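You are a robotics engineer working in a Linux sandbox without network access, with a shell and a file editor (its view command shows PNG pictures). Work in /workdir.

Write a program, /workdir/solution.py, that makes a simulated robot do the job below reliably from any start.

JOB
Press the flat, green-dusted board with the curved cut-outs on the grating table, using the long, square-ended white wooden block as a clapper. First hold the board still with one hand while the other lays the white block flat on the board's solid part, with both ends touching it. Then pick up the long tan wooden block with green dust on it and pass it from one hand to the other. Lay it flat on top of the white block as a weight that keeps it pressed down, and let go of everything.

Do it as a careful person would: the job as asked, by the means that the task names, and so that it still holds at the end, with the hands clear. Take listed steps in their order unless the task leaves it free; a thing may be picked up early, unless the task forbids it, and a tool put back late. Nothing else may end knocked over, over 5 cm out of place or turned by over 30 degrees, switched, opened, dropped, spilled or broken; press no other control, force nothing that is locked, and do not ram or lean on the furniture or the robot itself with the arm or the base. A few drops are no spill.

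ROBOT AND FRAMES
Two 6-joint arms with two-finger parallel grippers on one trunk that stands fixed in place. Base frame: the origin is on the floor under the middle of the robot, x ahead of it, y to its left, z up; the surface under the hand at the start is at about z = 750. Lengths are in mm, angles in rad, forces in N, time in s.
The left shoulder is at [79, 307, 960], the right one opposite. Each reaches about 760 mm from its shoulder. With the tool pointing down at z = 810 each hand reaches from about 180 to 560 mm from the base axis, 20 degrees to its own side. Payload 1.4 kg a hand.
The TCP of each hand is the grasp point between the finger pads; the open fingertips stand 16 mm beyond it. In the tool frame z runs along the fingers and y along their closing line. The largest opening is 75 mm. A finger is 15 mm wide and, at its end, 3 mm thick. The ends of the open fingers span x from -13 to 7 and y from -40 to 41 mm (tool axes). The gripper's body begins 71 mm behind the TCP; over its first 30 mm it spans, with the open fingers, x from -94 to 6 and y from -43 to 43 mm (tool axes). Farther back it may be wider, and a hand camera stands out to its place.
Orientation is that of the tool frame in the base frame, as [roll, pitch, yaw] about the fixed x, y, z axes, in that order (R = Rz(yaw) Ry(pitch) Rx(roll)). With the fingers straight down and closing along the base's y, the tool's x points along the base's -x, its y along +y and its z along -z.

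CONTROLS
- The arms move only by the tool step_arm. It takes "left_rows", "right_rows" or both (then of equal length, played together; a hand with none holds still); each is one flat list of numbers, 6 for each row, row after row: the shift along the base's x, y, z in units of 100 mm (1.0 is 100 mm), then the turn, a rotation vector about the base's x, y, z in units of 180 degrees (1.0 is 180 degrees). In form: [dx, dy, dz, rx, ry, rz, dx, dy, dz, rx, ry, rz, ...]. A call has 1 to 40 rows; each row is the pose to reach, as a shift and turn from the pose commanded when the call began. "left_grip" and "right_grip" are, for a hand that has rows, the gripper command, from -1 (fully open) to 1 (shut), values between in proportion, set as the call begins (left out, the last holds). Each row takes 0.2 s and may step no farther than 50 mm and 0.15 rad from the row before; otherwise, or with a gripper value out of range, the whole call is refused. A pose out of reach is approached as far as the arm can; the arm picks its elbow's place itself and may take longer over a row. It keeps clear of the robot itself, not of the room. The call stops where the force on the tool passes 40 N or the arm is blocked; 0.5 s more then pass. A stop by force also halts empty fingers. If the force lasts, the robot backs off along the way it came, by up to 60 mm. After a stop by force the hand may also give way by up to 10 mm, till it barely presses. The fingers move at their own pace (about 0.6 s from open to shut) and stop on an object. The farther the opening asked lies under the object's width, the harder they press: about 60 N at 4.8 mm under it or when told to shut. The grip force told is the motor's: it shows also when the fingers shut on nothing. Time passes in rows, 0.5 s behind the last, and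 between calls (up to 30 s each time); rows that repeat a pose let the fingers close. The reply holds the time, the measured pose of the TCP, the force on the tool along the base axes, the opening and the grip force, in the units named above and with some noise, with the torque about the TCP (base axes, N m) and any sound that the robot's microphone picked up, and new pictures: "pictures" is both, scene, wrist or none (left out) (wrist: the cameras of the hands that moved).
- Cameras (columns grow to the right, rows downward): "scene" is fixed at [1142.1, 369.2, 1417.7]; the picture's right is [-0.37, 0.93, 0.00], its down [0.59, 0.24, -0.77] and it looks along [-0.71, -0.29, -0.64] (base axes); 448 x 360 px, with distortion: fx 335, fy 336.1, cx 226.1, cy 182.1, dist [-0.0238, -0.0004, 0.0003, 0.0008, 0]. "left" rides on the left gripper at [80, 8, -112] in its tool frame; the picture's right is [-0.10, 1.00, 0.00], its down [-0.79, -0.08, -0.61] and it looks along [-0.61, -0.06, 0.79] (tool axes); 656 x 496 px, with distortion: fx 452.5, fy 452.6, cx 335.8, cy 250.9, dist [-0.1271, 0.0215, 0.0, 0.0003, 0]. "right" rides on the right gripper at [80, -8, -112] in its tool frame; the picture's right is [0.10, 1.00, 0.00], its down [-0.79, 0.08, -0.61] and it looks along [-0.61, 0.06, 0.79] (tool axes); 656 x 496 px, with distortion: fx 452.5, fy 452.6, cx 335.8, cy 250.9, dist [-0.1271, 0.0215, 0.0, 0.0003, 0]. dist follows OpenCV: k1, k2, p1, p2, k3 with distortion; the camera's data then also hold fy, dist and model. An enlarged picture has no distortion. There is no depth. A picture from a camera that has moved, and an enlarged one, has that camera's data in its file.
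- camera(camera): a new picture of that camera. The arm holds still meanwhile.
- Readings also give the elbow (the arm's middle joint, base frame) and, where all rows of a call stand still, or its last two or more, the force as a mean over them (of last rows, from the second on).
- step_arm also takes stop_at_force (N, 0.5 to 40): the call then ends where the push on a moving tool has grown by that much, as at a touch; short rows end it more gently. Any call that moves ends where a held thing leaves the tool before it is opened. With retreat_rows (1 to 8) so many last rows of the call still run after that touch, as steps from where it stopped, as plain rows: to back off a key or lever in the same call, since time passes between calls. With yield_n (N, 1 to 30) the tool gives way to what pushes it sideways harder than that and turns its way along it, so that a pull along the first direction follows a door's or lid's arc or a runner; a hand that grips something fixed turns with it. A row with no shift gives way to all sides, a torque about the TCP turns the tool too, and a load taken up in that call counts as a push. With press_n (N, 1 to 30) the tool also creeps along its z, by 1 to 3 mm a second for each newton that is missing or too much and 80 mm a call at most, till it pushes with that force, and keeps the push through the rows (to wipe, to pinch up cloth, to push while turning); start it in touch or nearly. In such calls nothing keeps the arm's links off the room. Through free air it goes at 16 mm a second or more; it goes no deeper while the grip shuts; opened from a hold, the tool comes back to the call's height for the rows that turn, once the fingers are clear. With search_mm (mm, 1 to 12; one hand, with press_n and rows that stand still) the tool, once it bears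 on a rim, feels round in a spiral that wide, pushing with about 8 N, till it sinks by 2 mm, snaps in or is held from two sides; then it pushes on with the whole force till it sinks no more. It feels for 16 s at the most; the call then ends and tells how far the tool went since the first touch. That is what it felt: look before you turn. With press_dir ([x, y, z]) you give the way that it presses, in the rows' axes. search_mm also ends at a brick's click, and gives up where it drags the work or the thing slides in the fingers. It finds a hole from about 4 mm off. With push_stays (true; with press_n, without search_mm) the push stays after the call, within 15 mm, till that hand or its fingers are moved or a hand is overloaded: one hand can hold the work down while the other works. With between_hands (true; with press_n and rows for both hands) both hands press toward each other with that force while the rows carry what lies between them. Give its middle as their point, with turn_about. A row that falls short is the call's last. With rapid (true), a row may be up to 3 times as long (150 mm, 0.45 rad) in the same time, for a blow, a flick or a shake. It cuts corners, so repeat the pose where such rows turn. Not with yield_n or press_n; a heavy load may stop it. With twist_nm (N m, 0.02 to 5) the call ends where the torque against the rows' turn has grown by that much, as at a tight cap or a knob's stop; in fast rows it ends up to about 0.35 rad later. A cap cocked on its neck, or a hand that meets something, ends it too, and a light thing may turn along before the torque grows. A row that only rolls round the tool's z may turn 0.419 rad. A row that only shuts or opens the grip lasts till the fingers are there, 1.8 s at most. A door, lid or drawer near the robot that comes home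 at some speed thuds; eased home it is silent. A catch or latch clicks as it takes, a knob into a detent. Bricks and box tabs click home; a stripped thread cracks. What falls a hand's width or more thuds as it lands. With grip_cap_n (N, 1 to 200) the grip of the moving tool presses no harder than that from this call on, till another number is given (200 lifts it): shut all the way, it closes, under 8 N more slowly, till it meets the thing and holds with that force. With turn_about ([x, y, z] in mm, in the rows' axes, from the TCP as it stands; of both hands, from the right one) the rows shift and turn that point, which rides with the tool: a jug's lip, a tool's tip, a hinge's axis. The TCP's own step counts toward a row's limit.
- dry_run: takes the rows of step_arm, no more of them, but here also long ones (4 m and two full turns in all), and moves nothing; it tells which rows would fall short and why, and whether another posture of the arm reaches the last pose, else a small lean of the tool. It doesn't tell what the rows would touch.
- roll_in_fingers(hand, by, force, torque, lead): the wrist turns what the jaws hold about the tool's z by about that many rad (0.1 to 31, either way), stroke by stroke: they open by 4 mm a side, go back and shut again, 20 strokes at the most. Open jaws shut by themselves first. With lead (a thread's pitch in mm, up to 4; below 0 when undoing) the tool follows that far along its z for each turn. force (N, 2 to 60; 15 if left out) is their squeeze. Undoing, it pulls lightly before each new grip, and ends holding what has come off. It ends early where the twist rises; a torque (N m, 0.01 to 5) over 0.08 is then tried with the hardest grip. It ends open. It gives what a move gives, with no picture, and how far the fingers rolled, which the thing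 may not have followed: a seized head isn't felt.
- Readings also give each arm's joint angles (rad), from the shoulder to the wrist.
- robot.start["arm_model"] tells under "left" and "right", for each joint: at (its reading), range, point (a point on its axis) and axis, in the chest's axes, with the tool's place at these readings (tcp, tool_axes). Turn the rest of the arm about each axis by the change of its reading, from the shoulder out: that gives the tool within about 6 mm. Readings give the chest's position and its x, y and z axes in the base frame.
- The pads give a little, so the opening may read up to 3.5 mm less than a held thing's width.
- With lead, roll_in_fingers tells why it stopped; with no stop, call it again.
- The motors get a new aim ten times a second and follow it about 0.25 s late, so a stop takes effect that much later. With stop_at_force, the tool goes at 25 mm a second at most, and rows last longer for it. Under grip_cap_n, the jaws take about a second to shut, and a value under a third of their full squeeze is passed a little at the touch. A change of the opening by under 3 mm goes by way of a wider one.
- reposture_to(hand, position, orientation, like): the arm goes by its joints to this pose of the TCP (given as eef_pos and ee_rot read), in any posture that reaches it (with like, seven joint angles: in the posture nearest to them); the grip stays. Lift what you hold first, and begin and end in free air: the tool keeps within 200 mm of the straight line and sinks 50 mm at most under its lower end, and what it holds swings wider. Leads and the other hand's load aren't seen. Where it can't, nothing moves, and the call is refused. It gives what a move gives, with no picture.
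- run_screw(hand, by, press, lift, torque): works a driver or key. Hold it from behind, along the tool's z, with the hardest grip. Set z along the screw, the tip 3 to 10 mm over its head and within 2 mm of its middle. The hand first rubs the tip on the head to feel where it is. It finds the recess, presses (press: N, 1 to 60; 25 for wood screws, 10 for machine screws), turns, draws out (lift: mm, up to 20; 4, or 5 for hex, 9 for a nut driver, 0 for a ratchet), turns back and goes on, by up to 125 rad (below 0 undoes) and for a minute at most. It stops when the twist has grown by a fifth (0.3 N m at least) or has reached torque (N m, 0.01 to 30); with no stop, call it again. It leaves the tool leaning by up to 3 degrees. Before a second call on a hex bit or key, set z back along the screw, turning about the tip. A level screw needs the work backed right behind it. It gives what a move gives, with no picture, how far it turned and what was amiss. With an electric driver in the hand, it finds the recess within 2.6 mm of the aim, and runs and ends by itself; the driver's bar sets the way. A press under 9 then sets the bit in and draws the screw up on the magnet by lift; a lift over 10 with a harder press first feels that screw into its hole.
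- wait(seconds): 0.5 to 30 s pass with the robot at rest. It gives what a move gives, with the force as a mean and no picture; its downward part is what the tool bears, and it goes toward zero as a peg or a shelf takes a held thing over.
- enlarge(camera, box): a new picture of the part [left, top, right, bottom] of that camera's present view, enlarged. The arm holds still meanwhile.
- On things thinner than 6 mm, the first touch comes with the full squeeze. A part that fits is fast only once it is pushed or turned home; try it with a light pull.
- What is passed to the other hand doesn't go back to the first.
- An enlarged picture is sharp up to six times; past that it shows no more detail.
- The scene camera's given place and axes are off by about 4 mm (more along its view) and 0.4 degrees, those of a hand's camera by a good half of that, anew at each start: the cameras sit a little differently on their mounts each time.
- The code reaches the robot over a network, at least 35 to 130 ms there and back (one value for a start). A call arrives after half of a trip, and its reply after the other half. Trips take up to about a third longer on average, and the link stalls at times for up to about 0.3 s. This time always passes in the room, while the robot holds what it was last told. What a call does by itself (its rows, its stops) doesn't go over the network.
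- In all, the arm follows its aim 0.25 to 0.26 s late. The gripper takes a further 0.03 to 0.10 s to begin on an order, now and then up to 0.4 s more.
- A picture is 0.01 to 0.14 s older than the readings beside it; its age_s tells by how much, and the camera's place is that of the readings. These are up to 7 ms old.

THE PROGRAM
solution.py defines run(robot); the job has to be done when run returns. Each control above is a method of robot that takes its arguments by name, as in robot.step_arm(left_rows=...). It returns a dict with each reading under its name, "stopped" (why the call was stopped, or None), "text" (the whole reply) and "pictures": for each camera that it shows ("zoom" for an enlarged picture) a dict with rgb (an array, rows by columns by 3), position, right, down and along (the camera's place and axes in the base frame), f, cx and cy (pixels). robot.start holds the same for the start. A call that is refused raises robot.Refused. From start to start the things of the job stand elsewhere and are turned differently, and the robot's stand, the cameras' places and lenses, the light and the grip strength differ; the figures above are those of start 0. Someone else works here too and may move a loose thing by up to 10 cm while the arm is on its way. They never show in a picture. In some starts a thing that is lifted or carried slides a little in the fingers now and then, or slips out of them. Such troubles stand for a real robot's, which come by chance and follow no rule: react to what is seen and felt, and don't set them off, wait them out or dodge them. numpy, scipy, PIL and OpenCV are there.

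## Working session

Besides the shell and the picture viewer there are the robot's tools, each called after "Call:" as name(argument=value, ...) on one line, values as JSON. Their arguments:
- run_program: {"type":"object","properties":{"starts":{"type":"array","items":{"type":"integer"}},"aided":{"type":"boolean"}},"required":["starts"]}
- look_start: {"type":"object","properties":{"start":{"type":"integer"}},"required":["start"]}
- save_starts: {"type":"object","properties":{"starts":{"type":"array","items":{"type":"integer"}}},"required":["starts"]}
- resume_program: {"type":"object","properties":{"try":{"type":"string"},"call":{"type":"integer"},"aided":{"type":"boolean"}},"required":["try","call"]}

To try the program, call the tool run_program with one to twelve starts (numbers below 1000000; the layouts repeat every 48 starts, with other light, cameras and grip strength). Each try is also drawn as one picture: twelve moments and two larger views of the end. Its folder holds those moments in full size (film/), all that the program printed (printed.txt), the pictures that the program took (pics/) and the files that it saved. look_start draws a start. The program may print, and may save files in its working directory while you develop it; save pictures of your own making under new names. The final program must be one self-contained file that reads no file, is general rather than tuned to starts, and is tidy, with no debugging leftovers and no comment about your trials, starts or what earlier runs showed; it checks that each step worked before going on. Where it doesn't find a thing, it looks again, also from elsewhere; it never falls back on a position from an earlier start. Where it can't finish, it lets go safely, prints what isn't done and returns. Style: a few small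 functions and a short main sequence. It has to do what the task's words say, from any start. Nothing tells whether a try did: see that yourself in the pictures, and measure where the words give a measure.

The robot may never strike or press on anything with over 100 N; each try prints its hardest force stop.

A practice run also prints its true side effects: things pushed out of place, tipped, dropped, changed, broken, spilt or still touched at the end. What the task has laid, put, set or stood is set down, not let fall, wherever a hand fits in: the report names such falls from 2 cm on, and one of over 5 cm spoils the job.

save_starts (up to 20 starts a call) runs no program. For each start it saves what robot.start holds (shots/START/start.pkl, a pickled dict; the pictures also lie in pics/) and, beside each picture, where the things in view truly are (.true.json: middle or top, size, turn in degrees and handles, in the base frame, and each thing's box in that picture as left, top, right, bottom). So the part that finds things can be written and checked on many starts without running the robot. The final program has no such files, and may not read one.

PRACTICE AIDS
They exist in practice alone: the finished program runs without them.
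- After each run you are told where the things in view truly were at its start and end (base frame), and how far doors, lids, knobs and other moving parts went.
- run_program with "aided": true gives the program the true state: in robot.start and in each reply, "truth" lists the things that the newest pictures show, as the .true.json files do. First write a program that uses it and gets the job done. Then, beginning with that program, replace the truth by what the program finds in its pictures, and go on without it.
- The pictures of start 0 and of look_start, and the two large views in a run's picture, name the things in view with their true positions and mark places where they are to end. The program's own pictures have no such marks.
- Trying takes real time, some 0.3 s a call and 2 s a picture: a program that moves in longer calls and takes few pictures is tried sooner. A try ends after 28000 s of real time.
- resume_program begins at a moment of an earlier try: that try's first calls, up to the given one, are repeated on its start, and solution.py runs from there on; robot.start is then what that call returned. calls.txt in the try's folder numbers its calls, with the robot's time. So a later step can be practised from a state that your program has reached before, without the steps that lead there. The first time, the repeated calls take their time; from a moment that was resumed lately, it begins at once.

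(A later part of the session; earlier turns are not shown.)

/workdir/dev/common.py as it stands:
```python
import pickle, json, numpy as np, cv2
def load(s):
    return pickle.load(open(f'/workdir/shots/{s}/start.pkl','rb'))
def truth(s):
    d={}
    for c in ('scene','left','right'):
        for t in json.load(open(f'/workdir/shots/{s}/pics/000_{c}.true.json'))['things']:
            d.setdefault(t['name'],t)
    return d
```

View /workdir/dev/scenes1.png

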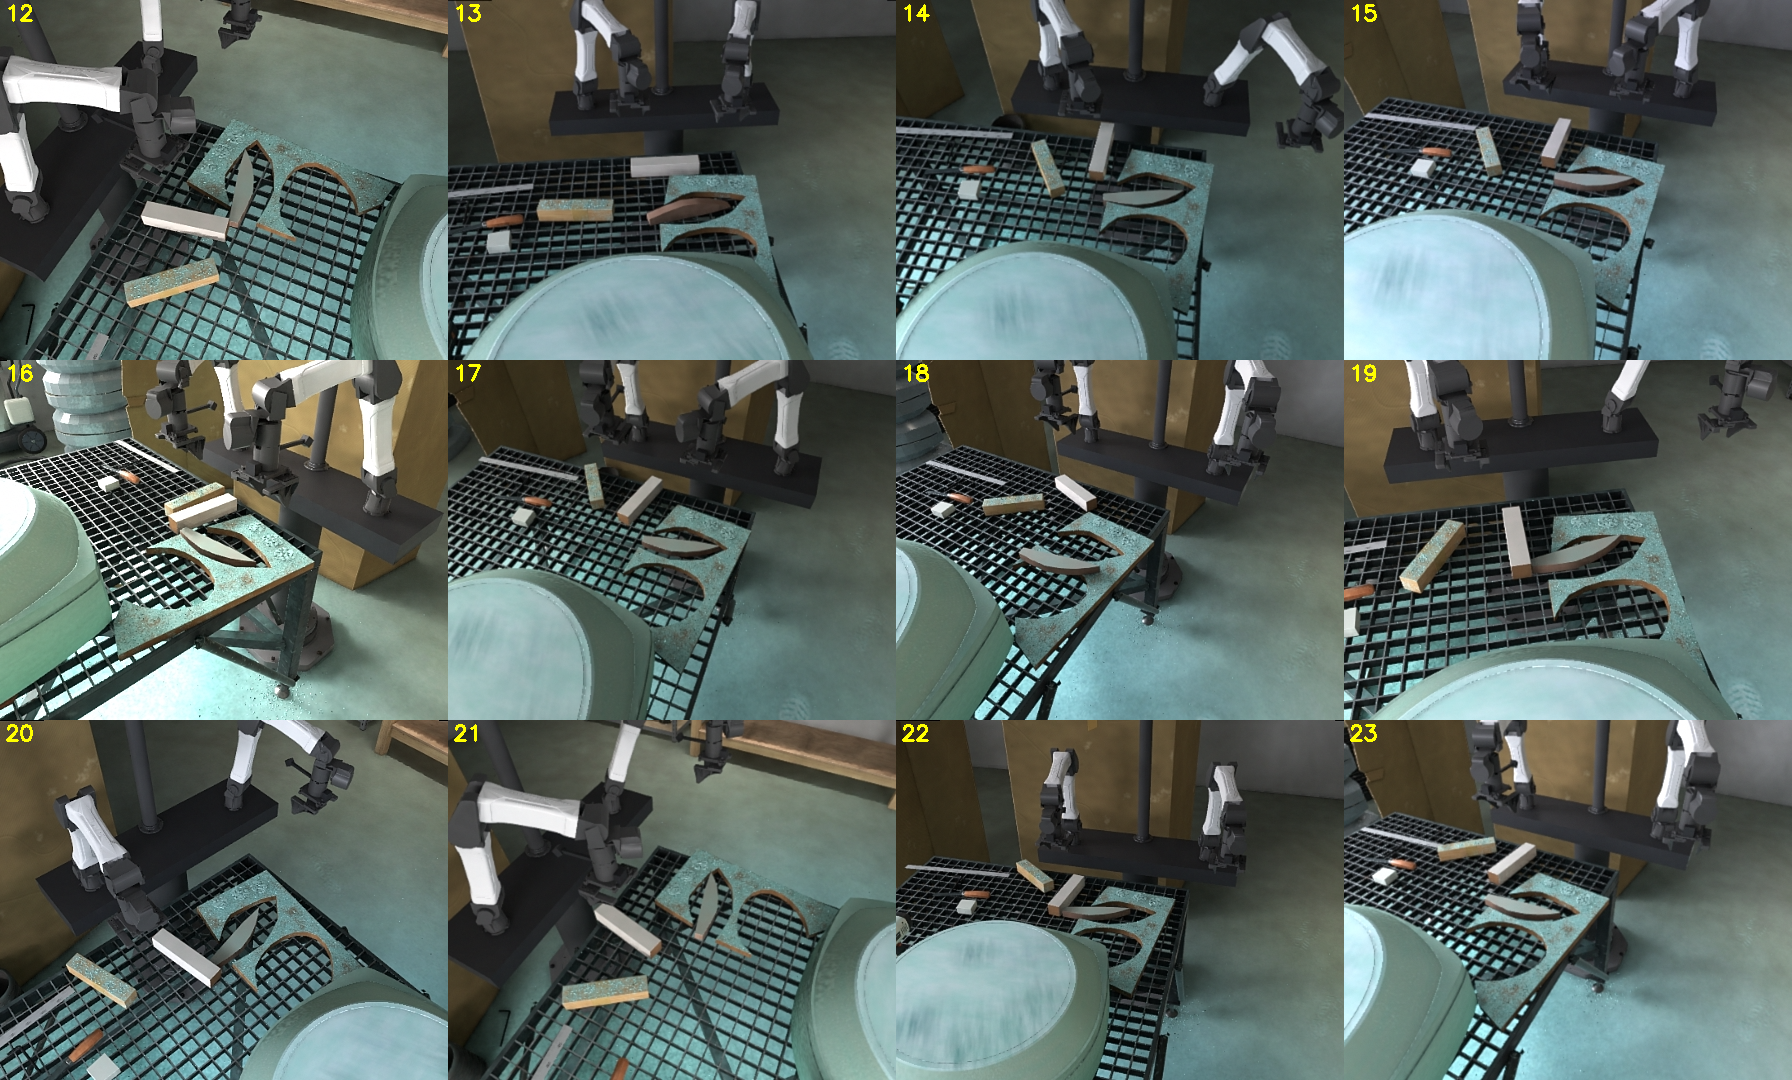

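```bash
cd /workdir/dev; cat >> common.py <<'E'
def project(cam,P):
    P=np.asarray(P,float); d=P-cam['position']
    z=d@cam['along']; x=d@cam['right']/z; y=d@cam['down']/z
    k=cam.get('dist',None)
    if k is not None:
        r2=x*x+y*y; g=1+k[0]*r2+k[1]*r2*r2+k[4]*r2**3
        x,y=x*g+2*k[2]*x*y+k[3]*(r2+2*x*x), y*g+k[2]*(r2+2*y*y)+2*k[3]*x*y
    return np.stack([cam['f']*x+cam['cx'],cam.get('fy',cam['f'])*y+cam['cy']],-1)
def topview(cam,z,x0,x1,y0,y1,res=1.0):
    xs=np.arange(x1,x0,-res); ys=np.arange(y1,y0,-res)
    X,Y=np.meshgrid(xs,ys,indexing='ij')
    uv=project(cam,np.stack([X,Y,np.full_like(X,z)],-1)).astype(np.float32)
    return cv2.remap(cam['rgb'],uv[...,0],uv[...,1],cv2.INTER_CUBIC)
E
python3 -c "
from common import *
ims=[]
for s in [2,8,12,21,3,16]:
    t=truth(s); c=t['routed offcut']['centre']
    im=topview(load(s)['pictures']['scene'],772,c[0]-350,c[0]+350,c[1]-250,c[1]+250,0.9).copy()
    ims.append(im)
cv2.imwrite('top.png',np.vstack([np.hstack(ims[:3]),np.hstack(ims[3:])])[:,:,::-1])
"
```

```text
(no output)
```

View /workdir/dev/top.png

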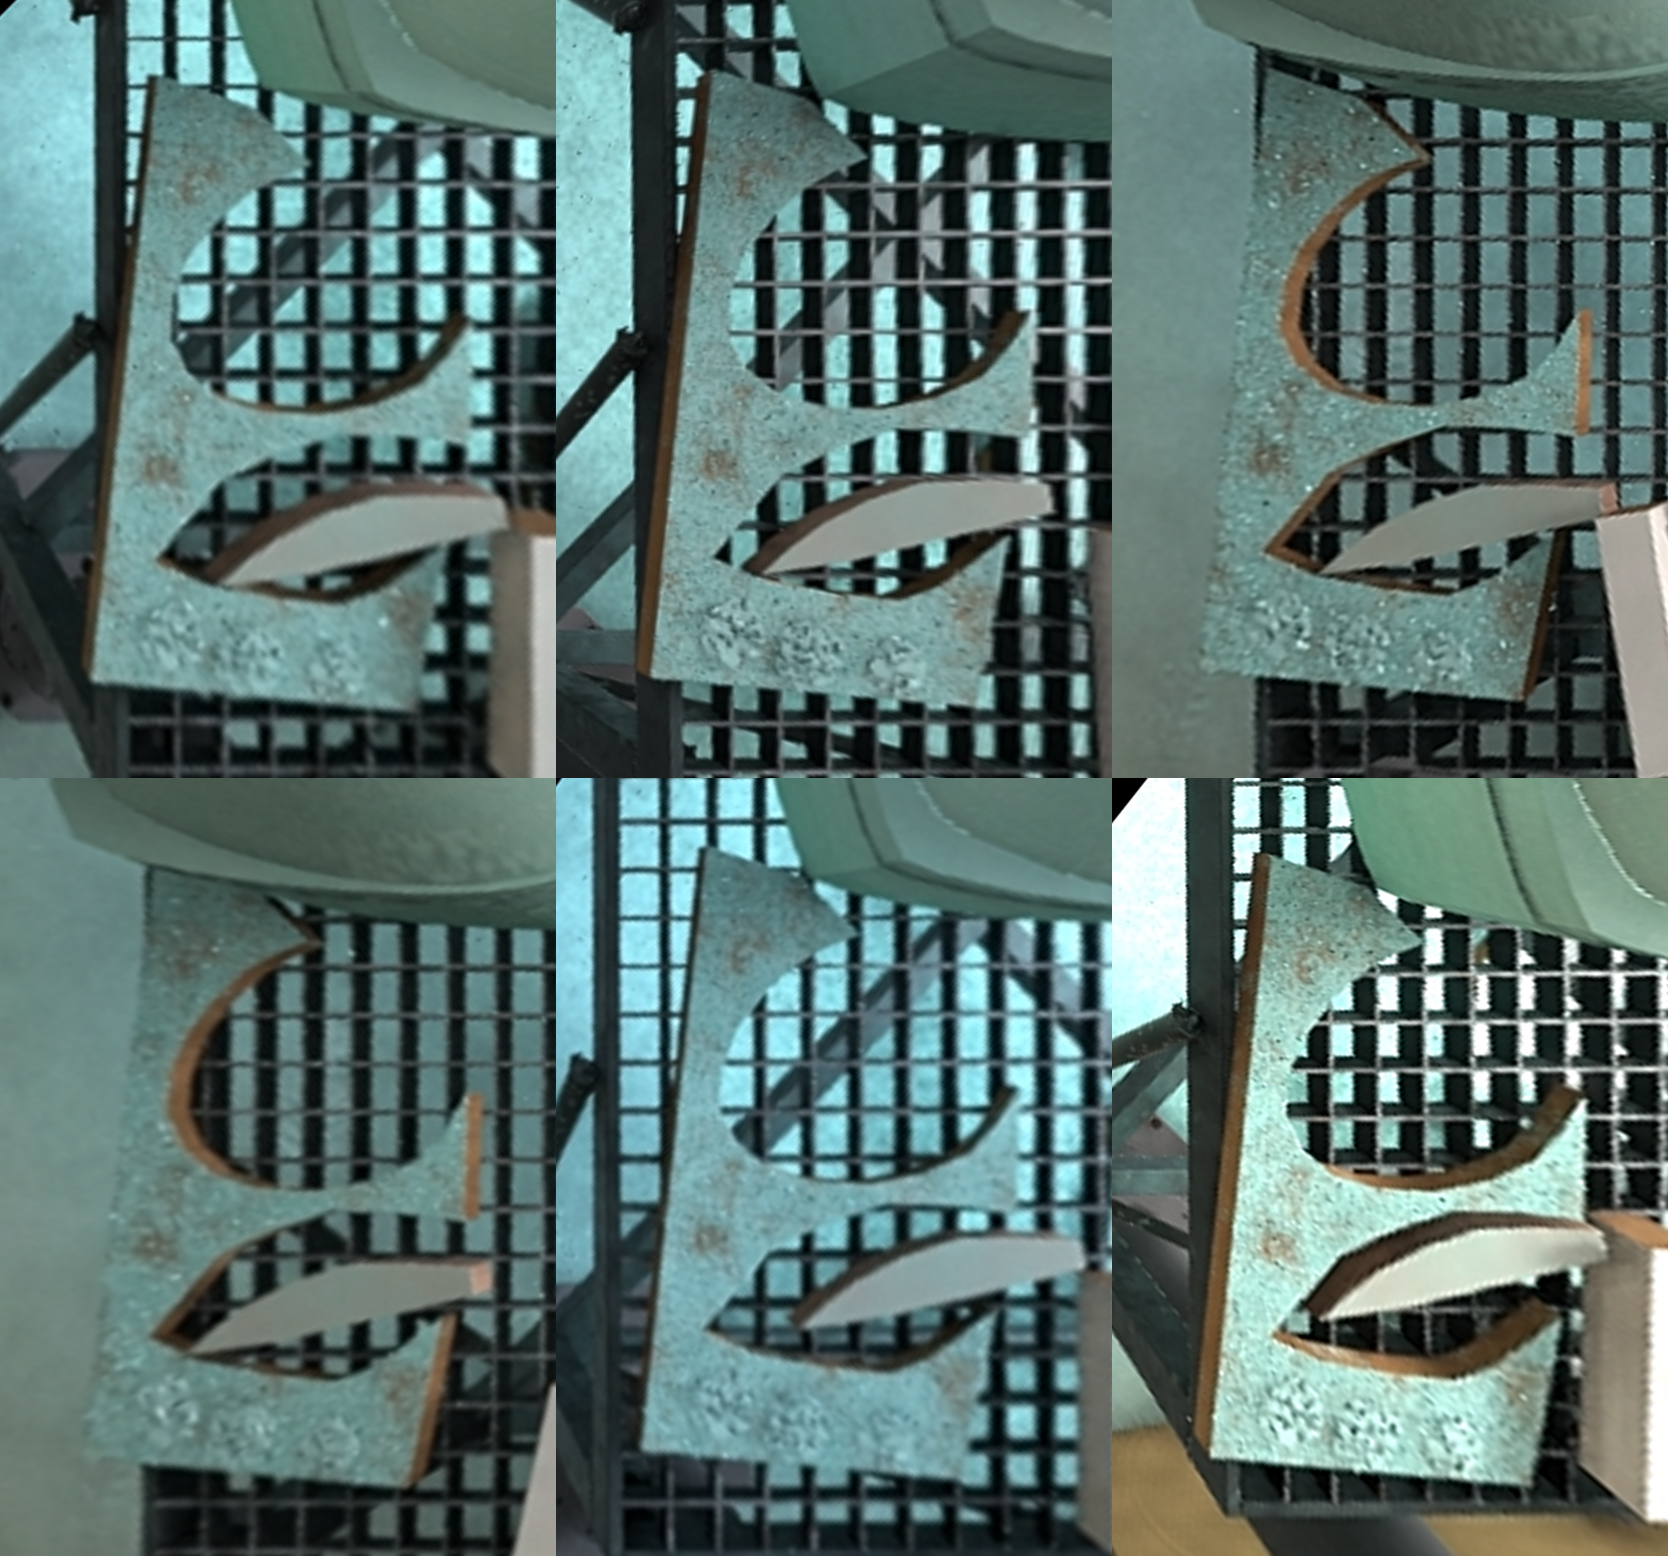

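View /workdir/dev/scenes2.png

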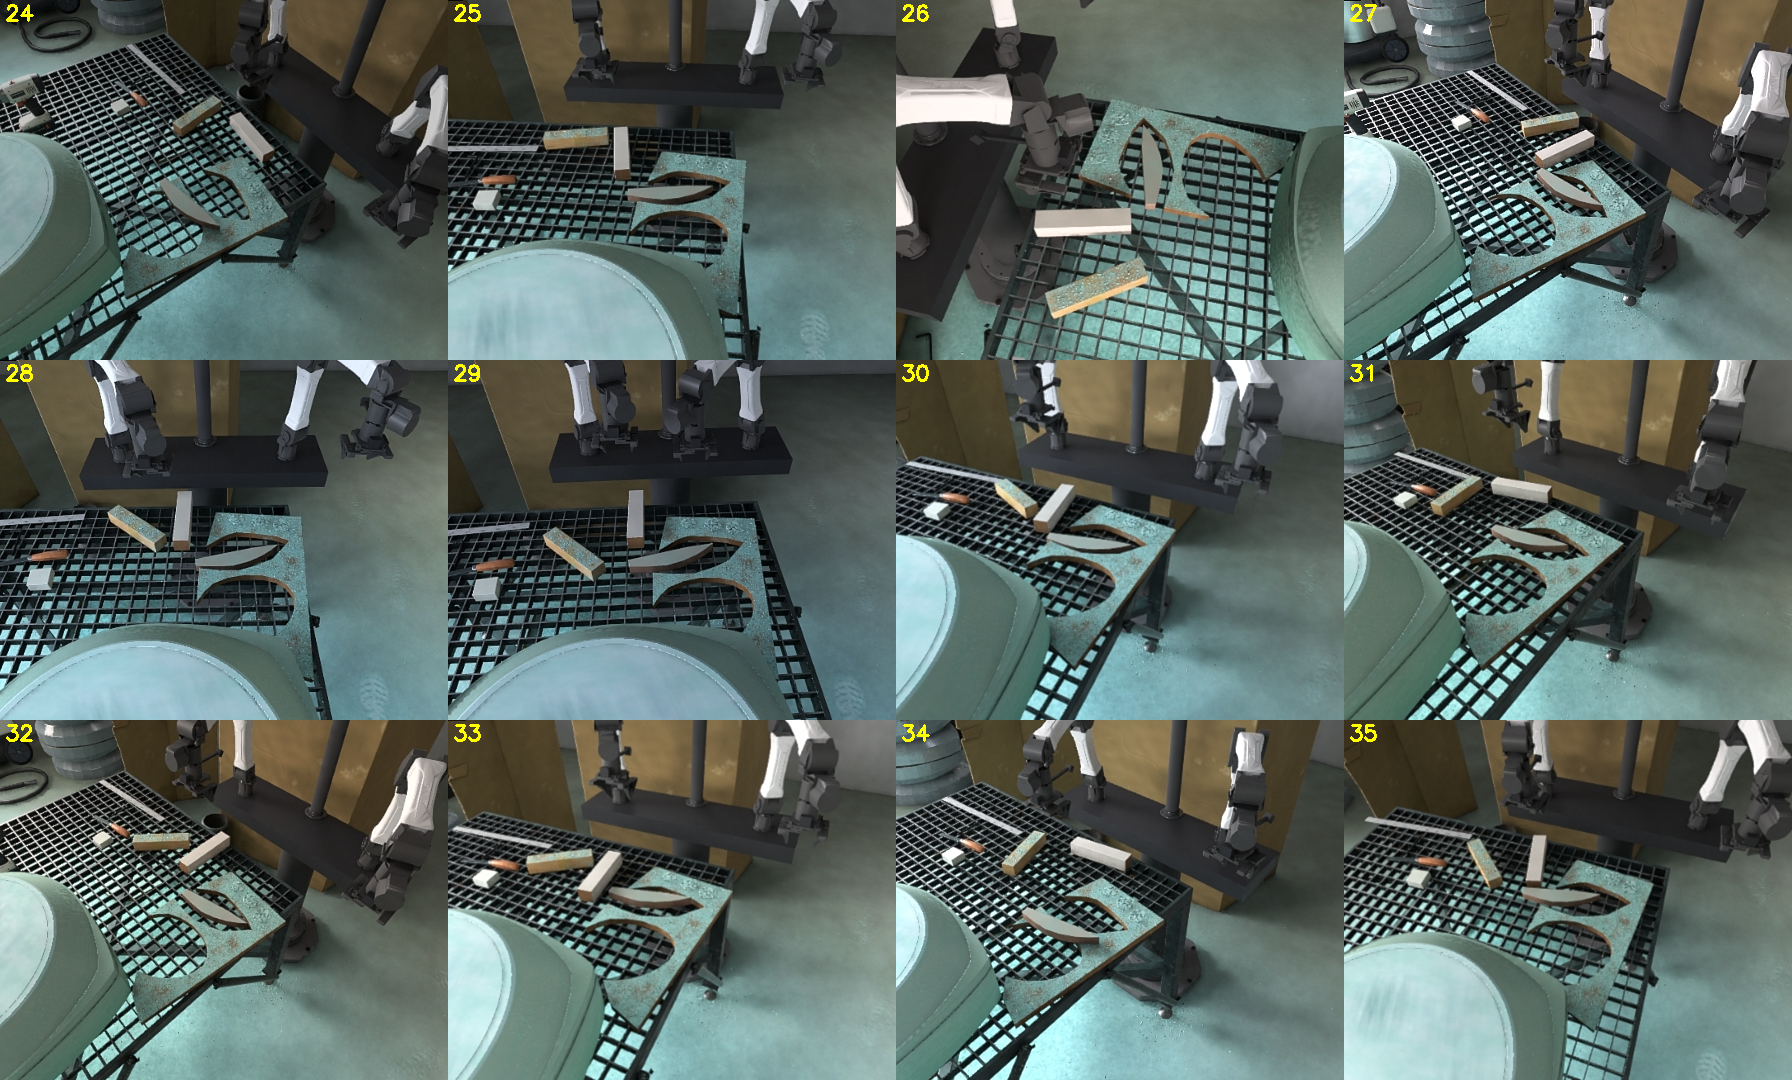

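View /workdir/dev/scenes3.png

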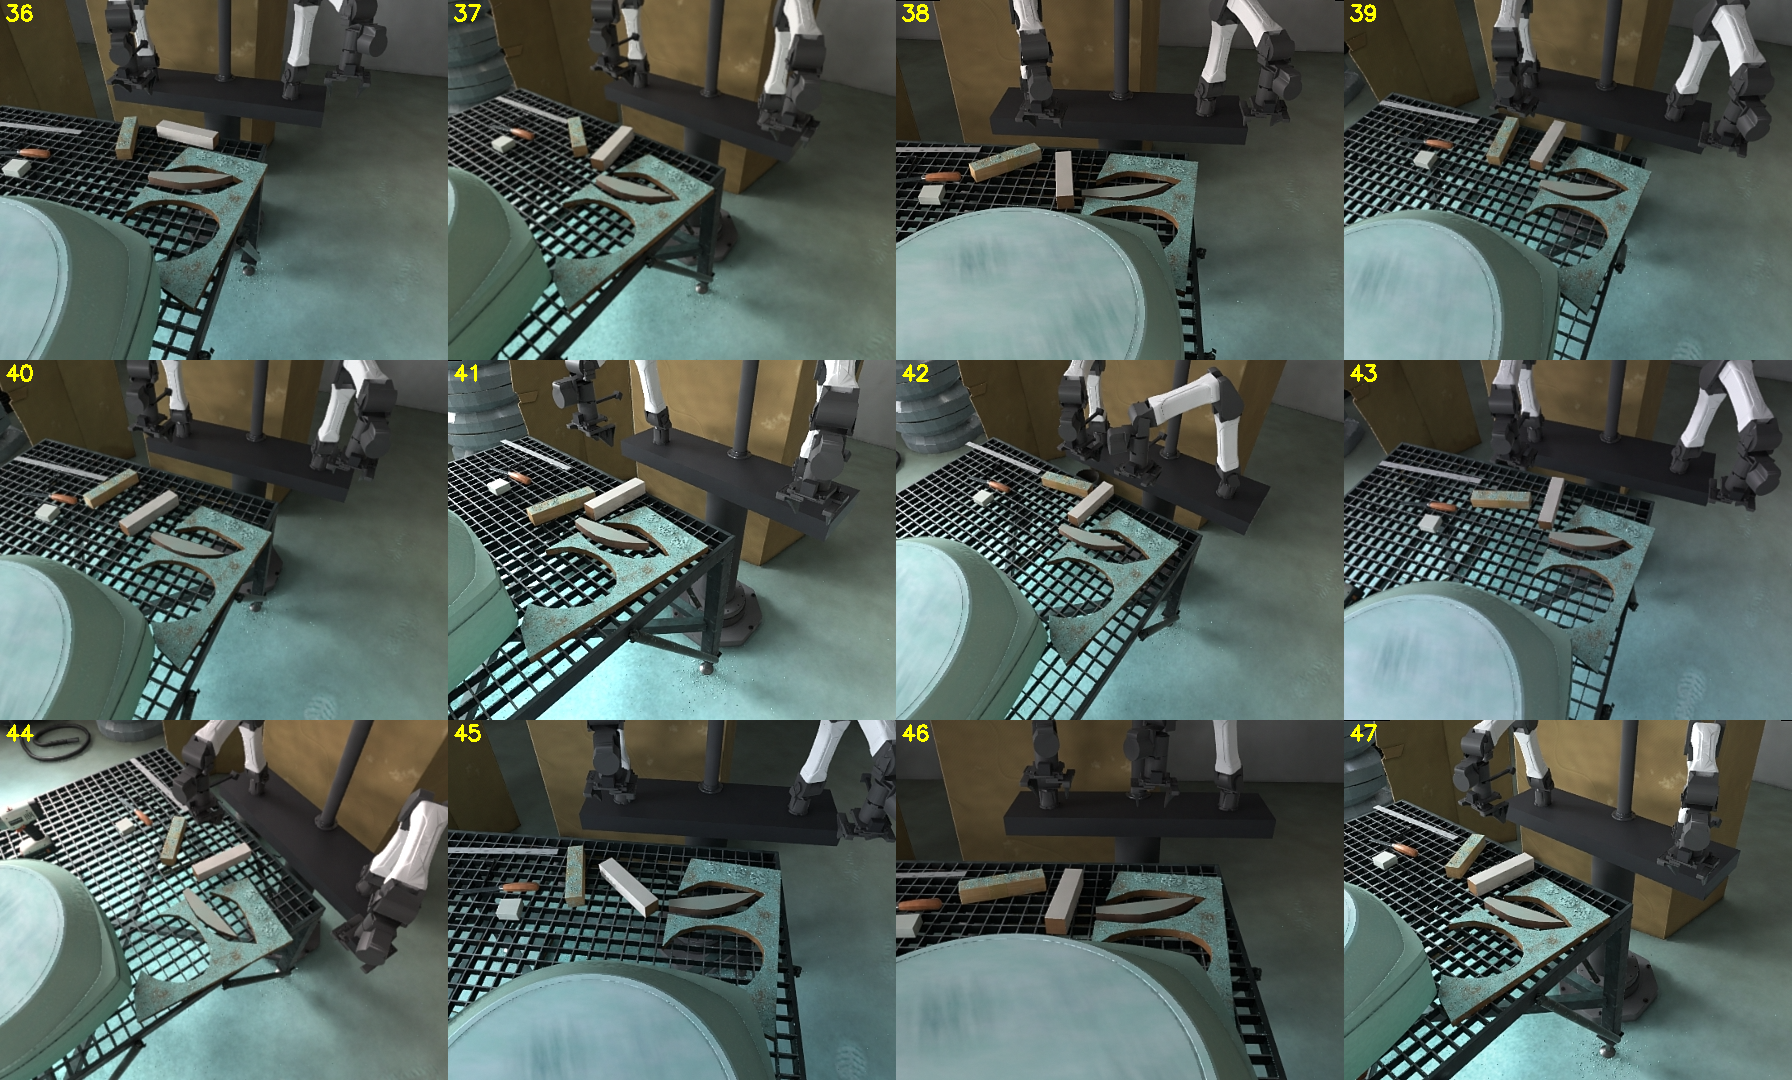

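```bash
cd /workdir; cat > dev/lib_explore.py <<'E'
import numpy as np, pickle, cv2, time
from scipy.spatial.transform import Rotation as Rot
LOG=[]
class X:
    def __init__(s,robot):
        s.r=robot; s.last=dict(robot.start); s.n=0
        LOG.append(('start',robot.start))
    def call(s,name,tag=None,**k):
        try: r=getattr(s.r,name)(**k)
        except s.r.Refused as e:
            print('REFUSED',name,e); return None
        LOG.append((tag or name,r))
        s.last.update({k:v for k,v in r.items() if k!='pictures'})
        return r
    def pose(s,h):
        return np.array(s.last[h+'_eef_pos']),Rot.from_euler('xyz',s.last[h+'_ee_rot'])
    def rows(s,h,p,R,n=None,step=40,rstep=0.13):
        p0,R0=s.pose(h); d=np.asarray(p,float)-p0; w=(R*R0.inv()).as_rotvec()
        m=n or max(1,int(np.ceil(max(np.linalg.norm(d)/step,np.linalg.norm(w)/rstep))))
        return [float(v) for i in range(1,m+1) for v in np.r_[d*i/m/100,w*i/m/np.pi]]
    def move(s,h,p,R,tag=None,step=40,**k):
        r=s.call('step_arm',tag,**{h+'_rows':s.rows(h,p,R,step=step)},**k)
        if r:
            p1,R1=s.pose(h)
            print(tag,h,'t',r['time_s'],'err',np.round(p1-p,1),np.round(np.degrees((R1*R.inv()).as_rotvec()),1),'F',r[h+'_wrist_force'],'w',r[h+'_grip_width'],r['stopped'])
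        return r
    def save(s):
        pickle.dump(LOG,open('log.pkl','wb'))
def tool(heading,lean=0):
    return Rot.from_euler('z',heading,degrees=True)*Rot.from_euler('y',-lean,degrees=True)*Rot.from_euler('y',180,degrees=True)
E
cat dev/lib_explore.py > solution.py; cat >> solution.py <<'E'
def run(robot):
    x=X(robot)
    print(robot.start.get('truth'))
    r=x.call('enlarge',camera='scene',box=[90,0,200,90]); print(r['text']); print({k:(v.shape if k=='rgb' else v) for k,v in r['pictures']['zoom'].items()})
    r=x.call('enlarge',camera='scene',box=[80,100,304,280])
    r=x.move('right',[330,-90,900],tool(90,25),'hand',pictures='both'); print(r['text'])
    r=x.move('right',[330,-90,900],tool(90,25),'hand')
    r=x.move('left',[330,110,900],tool(-90,25),'hand')
    r=x.move('left',[330,110,900],tool(-90,25),'hand',pictures='both')
    r=x.call('enlarge',camera='scene',box=[130,20,290,150])
    for d in (60,80,100,120,140):
        r=x.call('dry_run',left_rows=[0,-d/100,0,0,0,0]); print(d,r['text'])
    x.move('left',[330,300,950],tool(-45,0),'away')
    x.move('right',[290,-200,950],tool(0,0),'h',pictures='wrist')
    x.move('right',[290,-200,950],tool(0,0),'h',pictures='wrist')
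    x.move('right',[290,-200,870],tool(0,20),'h',pictures='wrist')
    x.move('right',[330,-380,870],tool(37,20),'h',pictures='wrist')
    x.move('right',[290,60,870],tool(85,20),'h',pictures='wrist')
    x.move('right',[290,-200,950],tool(0,0),'h')
    x.move('left',[290,130,870],tool(-95,20),'h',pictures='wrist')
    x.save()
E
```

```text
(no output)
```

Call:
run_program(starts=[0], aided=true)

```text
start 0: the program ran to its end; ended at 27 s after 20 calls; force stops 0; side effects: none; picture: runs/004_start0/film.png
truly, at the start (base frame, mm): routed offcut middle [534.0, 76.0, 761.0], turned 180.0 degrees; white wooden block middle [298.0, -207.0, 774.0], turned 169.0 degrees; dusty wooden block middle [363.0, -382.0, 772.0], turned 37.0 degrees; thin wooden sliver middle [426.0, -49.0, 764.0], turned 180.0 degrees; wood file middle [434.0, -630.0, 765.0], turned -81.0 degrees; white foam scrap middle [513.0, -560.0, 764.0], turned -168.0 degrees
truly, at the end (base frame, mm): routed offcut middle [534.0, 76.0, 761.0], turned 180.0 degrees; white wooden block middle [298.0, -207.0, 774.0], turned 169.0 degrees; dusty wooden block middle [363.0, -382.0, 772.0], turned 37.0 degrees; thin wooden sliver middle [426.0, -49.0, 764.0], turned 180.0 degrees; wood file middle [434.0, -630.0, 765.0], turned -81.0 degrees
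.9272,  0.    ]), 'down': array([ 0.5923,  0.2393, -0.7694]), 'along': array([-0.7133, -0.2882, -0.6388]), 'f': 1307.8, 'cx': 544.3, 'cy': 717.7, 'age_s': 0.026, 'rgb': (358, 448, 3)}
hand right t 3.7 err [ 2.6 -0.4  3.7] [ 0.2 -0.3 -0.6] F [3.5, 2.3, 2.3] w 75.1 None
time_s: 3.7
left_eef_pos: [297.2, 405.5, 951.4]
left_ee_rot: [3.133, -0.003, -3.138]
left_wrist_force: [-0.3, -0.9, 0.0]
left_torque: [0.02, 0.01, 0.03]
left_grip_width: 74.8
left_gripper_force: 0.1
left_joint angles: [-0.354, 0.115, 0.0, 1.819, 1.21, 1.58, -0.351]
left_elbow: [108.2, 316.4, 1222.0]
right_eef_pos: [332.6, -90.4, 903.7]
right_ee_rot: [-3.135, 0.44, -1.578]
right_wrist_force: [3.5, 2.3, 2.3]
right_torque: [-0.15, 0.04, -0.1]
right_grip_width: 75.1
right_gripper_force: 0.1
right_joint angles: [0.583, 0.171, 0.0, 1.946, 0.763, 1.213, -0.932]
right_elbow: [115.0, -261.8, 1222.1]
right joints allow a turn about the tool's z of: [3.142, -1.047]
chest position: [0.1, 0.0, 959.8]
chest axes: [[1.0, 0.0, 0.0], [0.0, 1.0, 0.0], [0.0, 0.0, 1.0]]
hand right t 4.6 err [-0.1 -0.3  0.2] [-0.  -0.2  0.2] F [-0.3, -0.4, 1.3] w 75.1 None
hand left t 7.9 err [-3.1  3.  -1.2] [0.7 0.2 0.4] F [-4.3, 2.0, -1.3] w 74.8 None
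hand left t 8.7 err [ 0.7 -1.3  1. ] [-0.1 -0.2 -0. ] F [-3.4, 2.9, 0.0] w 74.8 None
60 every row is in reach
80 every row is in reach
100 every row is in reach
120 left hand would fall short: row 1 (row 1: the arm would meet the other arm; short by 18.0 mm and 0.0 rad; no clear posture reaches the last pose from here; it does with the tool turned by [0.0, 0.244, -0.105] rad about the base axes)
140 left hand would fall short: row 1 (row 1: the arm would meet the other arm; short by 38.0 mm and 0.0 rad; no clear posture reaches the last pose from here; it does with the tool turned by [-0.192, -0.157, 0.087] rad about the base axes)
away left t 11.7 err [ 1.3 -2.2 -0.2] [-0.7 -0.3 -0.7] F [-6.1, -0.7, -1.8] w 74.8 None
h right t 14.9 err [-4.2  1.6 -7.6] [0.3 0.9 0.7] F [0.5, 0.0, -2.7] w 75.1 None
h right t 15.8 err [ 0.3  0.3 -0.1] [ 0. -0. -0.] F [2.7, 1.6, -1.6] w 75.1 None
h right t 17.0 err [ 3.1 -1.7  5.1] [ 0.6 -0.6 -0.1] F [4.7, 0.6, 0.5] w 75.1 None
h right t 18.7 err [-3.6  1.1 -1.9] [-0.3 -0.3 -0.7] F [-4.8, 2.6, -1.7] w 75.1 None
h right t 21.9 err [ 2.4 -1.1  3. ] [0.5 0.1 0.3] F [0.4, 1.2, 0.2] w 75.1 None
h right t 24.9 err [ 0.7  1.7 -4.1] [0.1 0.6 0.5] F [-2.0, -1.0, -2.1] w 75.1 None
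h left t 27.2 err [2.9 2.5 3.6] [-0.  -0.4  0.9] F [0.7, 0.2, 2.6] w 74.8 None
```

```bash
cd /workdir/runs/004_start0; ls . pics film; head -c 2500 printed.txt; cat calls.txt | cut -c1-200 | head -30; python3 -c "
import pickle,cv2,numpy as np
L=pickle.load(open('log.pkl','rb'))
z=[r['pictures']['zoom']['rgb'] for t,r in L if 'zoom' in r.get('pictures',{})]
print([a.shape for a in z])
cv2.imwrite('/workdir/dev/a.png',np.hstack([cv2.resize(a,(672,540)) for a in z])[:,:,::-1])
w=[r['pictures'][c]['rgb'] for t,r in L[1:] for c in ('left','right') if c in r.get('pictures',{})]
print(len(w))
w=w[:2]+w[3:]+[w[0]]*3
cv2.imwrite('/workdir/dev/b.png',np.vstack([np.hstack(w[:3]),np.hstack(w[3:6])])[:,:,::-1])
"
```

```text
.:
calls.txt
film
film.png
log.pkl
pics
printed.txt
solution.py

film:
00_0s.png
01_4s.png
02_4s.png
03_9s.png
04_9s.png
05_15s.png
06_15s.png
07_22s.png
08_22s.png
09_27s.png
10_27s.png
11_27s.png

pics:
000_left.json
000_left.png
000_right.json
000_right.png
000_scene.json
000_scene.png
001_zoom.json
001_zoom.png
002_zoom.json
002_zoom.png
003_right.json
003_right.png
003_scene.json
003_scene.png
006_left.json
006_left.png
006_scene.json
006_scene.png
007_zoom.json
007_zoom.png
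014_right.json
014_right.png
016_right.json
016_right.png
017_right.json
017_right.png
018_right.json
018_right.png
019_right.json
019_right.png
022_left.json
022_left.png
[{'name': 'routed offcut', 'centre': [534.0, 76.0, 761.0], 'size': [573.0, 344.0, 22.0], 'yaw': 180.0, 'tilt': 0, 'foot_top_z': [750.0, 772.0]}, {'name': 'white wooden block', 'centre': [298.0, -207.0, 774.0], 'size': [235.0, 50.0, 48.0], 'yaw': 169.0, 'tilt': 0, 'foot_top_z': [750.0, 798.0]}, {'name': 'dusty wooden block', 'centre': [363.0, -382.0, 772.0], 'size': [228.0, 50.0, 45.0], 'yaw': 37.0, 'tilt': 0, 'foot_top_z': [750.0, 795.0]}, {'name': 'thin wooden sliver', 'centre': [426.0, -49.0, 764.0], 'size': [82.0, 259.0, 28.0], 'yaw': 180.0, 'tilt': 0, 'foot_top_z': [750.0, 778.0]}, {'name': 'wood file', 'centre': [434.0, -630.0, 765.0], 'size': [245.0, 30.0, 30.0], 'yaw': -81.0, 'tilt': 4, 'foot_top_z': [748.0, 781.0]}, {'name': 'white foam scrap', 'centre': [513.0, -560.0, 764.0], 'size': [65.0, 65.0, 28.0], 'yaw': -168.0, 'tilt': 0, 'foot_top_z': [750.0, 778.0]}]
3.90 times; it has an f, cx and cy of its own
{'position': array([1142.1,  369.2, 1417.7]), 'right': array([-0.3746,  0.9272,  0.    ]), 'down': array([ 0.5923,  0.2393, -0.7694]), 'along': array([-0.7133, -0.2882, -0.6388]), 'f': 1307.8, 'cx': 544.3, 'cy': 717.7, 'age_s': 0.026, 'rgb': (358, 448, 3)}
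hand right t 3.7 err [ 2.6 -0.4  3.7] [ 0.2 -0.3 -0.6] F [3.5, 2.3, 2.3] w 75.1 None
time_s: 3.7
left_eef_pos: [297.2, 405.5, 951.4]
left_ee_rot: [3.133, -0.003, -3.138]
left_wrist_force: [-0.3, -0.9, 0.0]
left_torque: [0.02, 0.01, 0.03]
left_grip_width: 74.8
left_gripper_force: 0.1
left_joint angles: [-0.354, 0.115, 0.0, 1.819, 1.21, 1.58, -0.351]
left_elbow: [108.2, 316.4, 1222.0]
right_eef_pos: [332.6, -90.4, 903.7]
right_ee_rot: [-3.135, 0.44, -1.578]
right_wrist_force: [3.5, 2.3, 2.3]
right_torque: [-0.15, 0.04, -0.1]
right_grip_width: 75.1
right_gripper_force: 0.1
right_joint angles: [0.583, 0.171, 0.0, 1.946, 0.763, 1.213, -0.932]
right_elbow: [115.0, -261.8, 1222.1]
right joints allow a turn about the tool's z of: [3.142, -1.047]
chest position: [0.1, 0.0, 959.8]
chest axes: [[1.0, 0.0, 0.0], [0.0, 1.0, 0.0], [0.0, 0.0, 1.0]]
hand right t 4.6 err [-0.1 -0.3  0.2] [-0.  -0.2  0.2] F [-0.3, -0.4, 1.3] w 75.1 None
hand left t 7.9 err [-3.1  3.  -1.2] [0.7 0.2 0.4] F [-4.3, 2.0, -1.3] w 74.8 None
hand left t 8.7 err [ 0.7 -1.3  1. ] [-0.1 -0.2 -0. ] F [-3.4, 2.9, 0.0] w 74.8 None
60 every row is in reach
80 every row is in reach
100 every row is in reach
120 left hand would fall short: row 1 (row 1: the arm would meet the other arm; short by 18.0 mm and 0.0 rad; no clear posture reaches the1 0.1 s enlarge
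2 0.3 s enlarge
3 3.7 s step_arm
4 4.6 s step_arm
5 7.9 s step_arm
6 8.7 s step_arm
7 8.9 s enlarge
8 9.0 s dry_run
9 9.1 s dry_run
10 9.3 s dry_run
11 9.4 s dry_run
12 9.5 s dry_run
13 11.7 s step_arm
14 14.9 s step_arm
15 15.8 s step_arm
16 17.0 s step_arm
17 18.7 s step_arm
18 21.9 s step_arm
19 24.9 s step_arm
20 27.2 s step_arm
[(358, 448, 3), (358, 448, 3), (358, 448, 3)]
8
```

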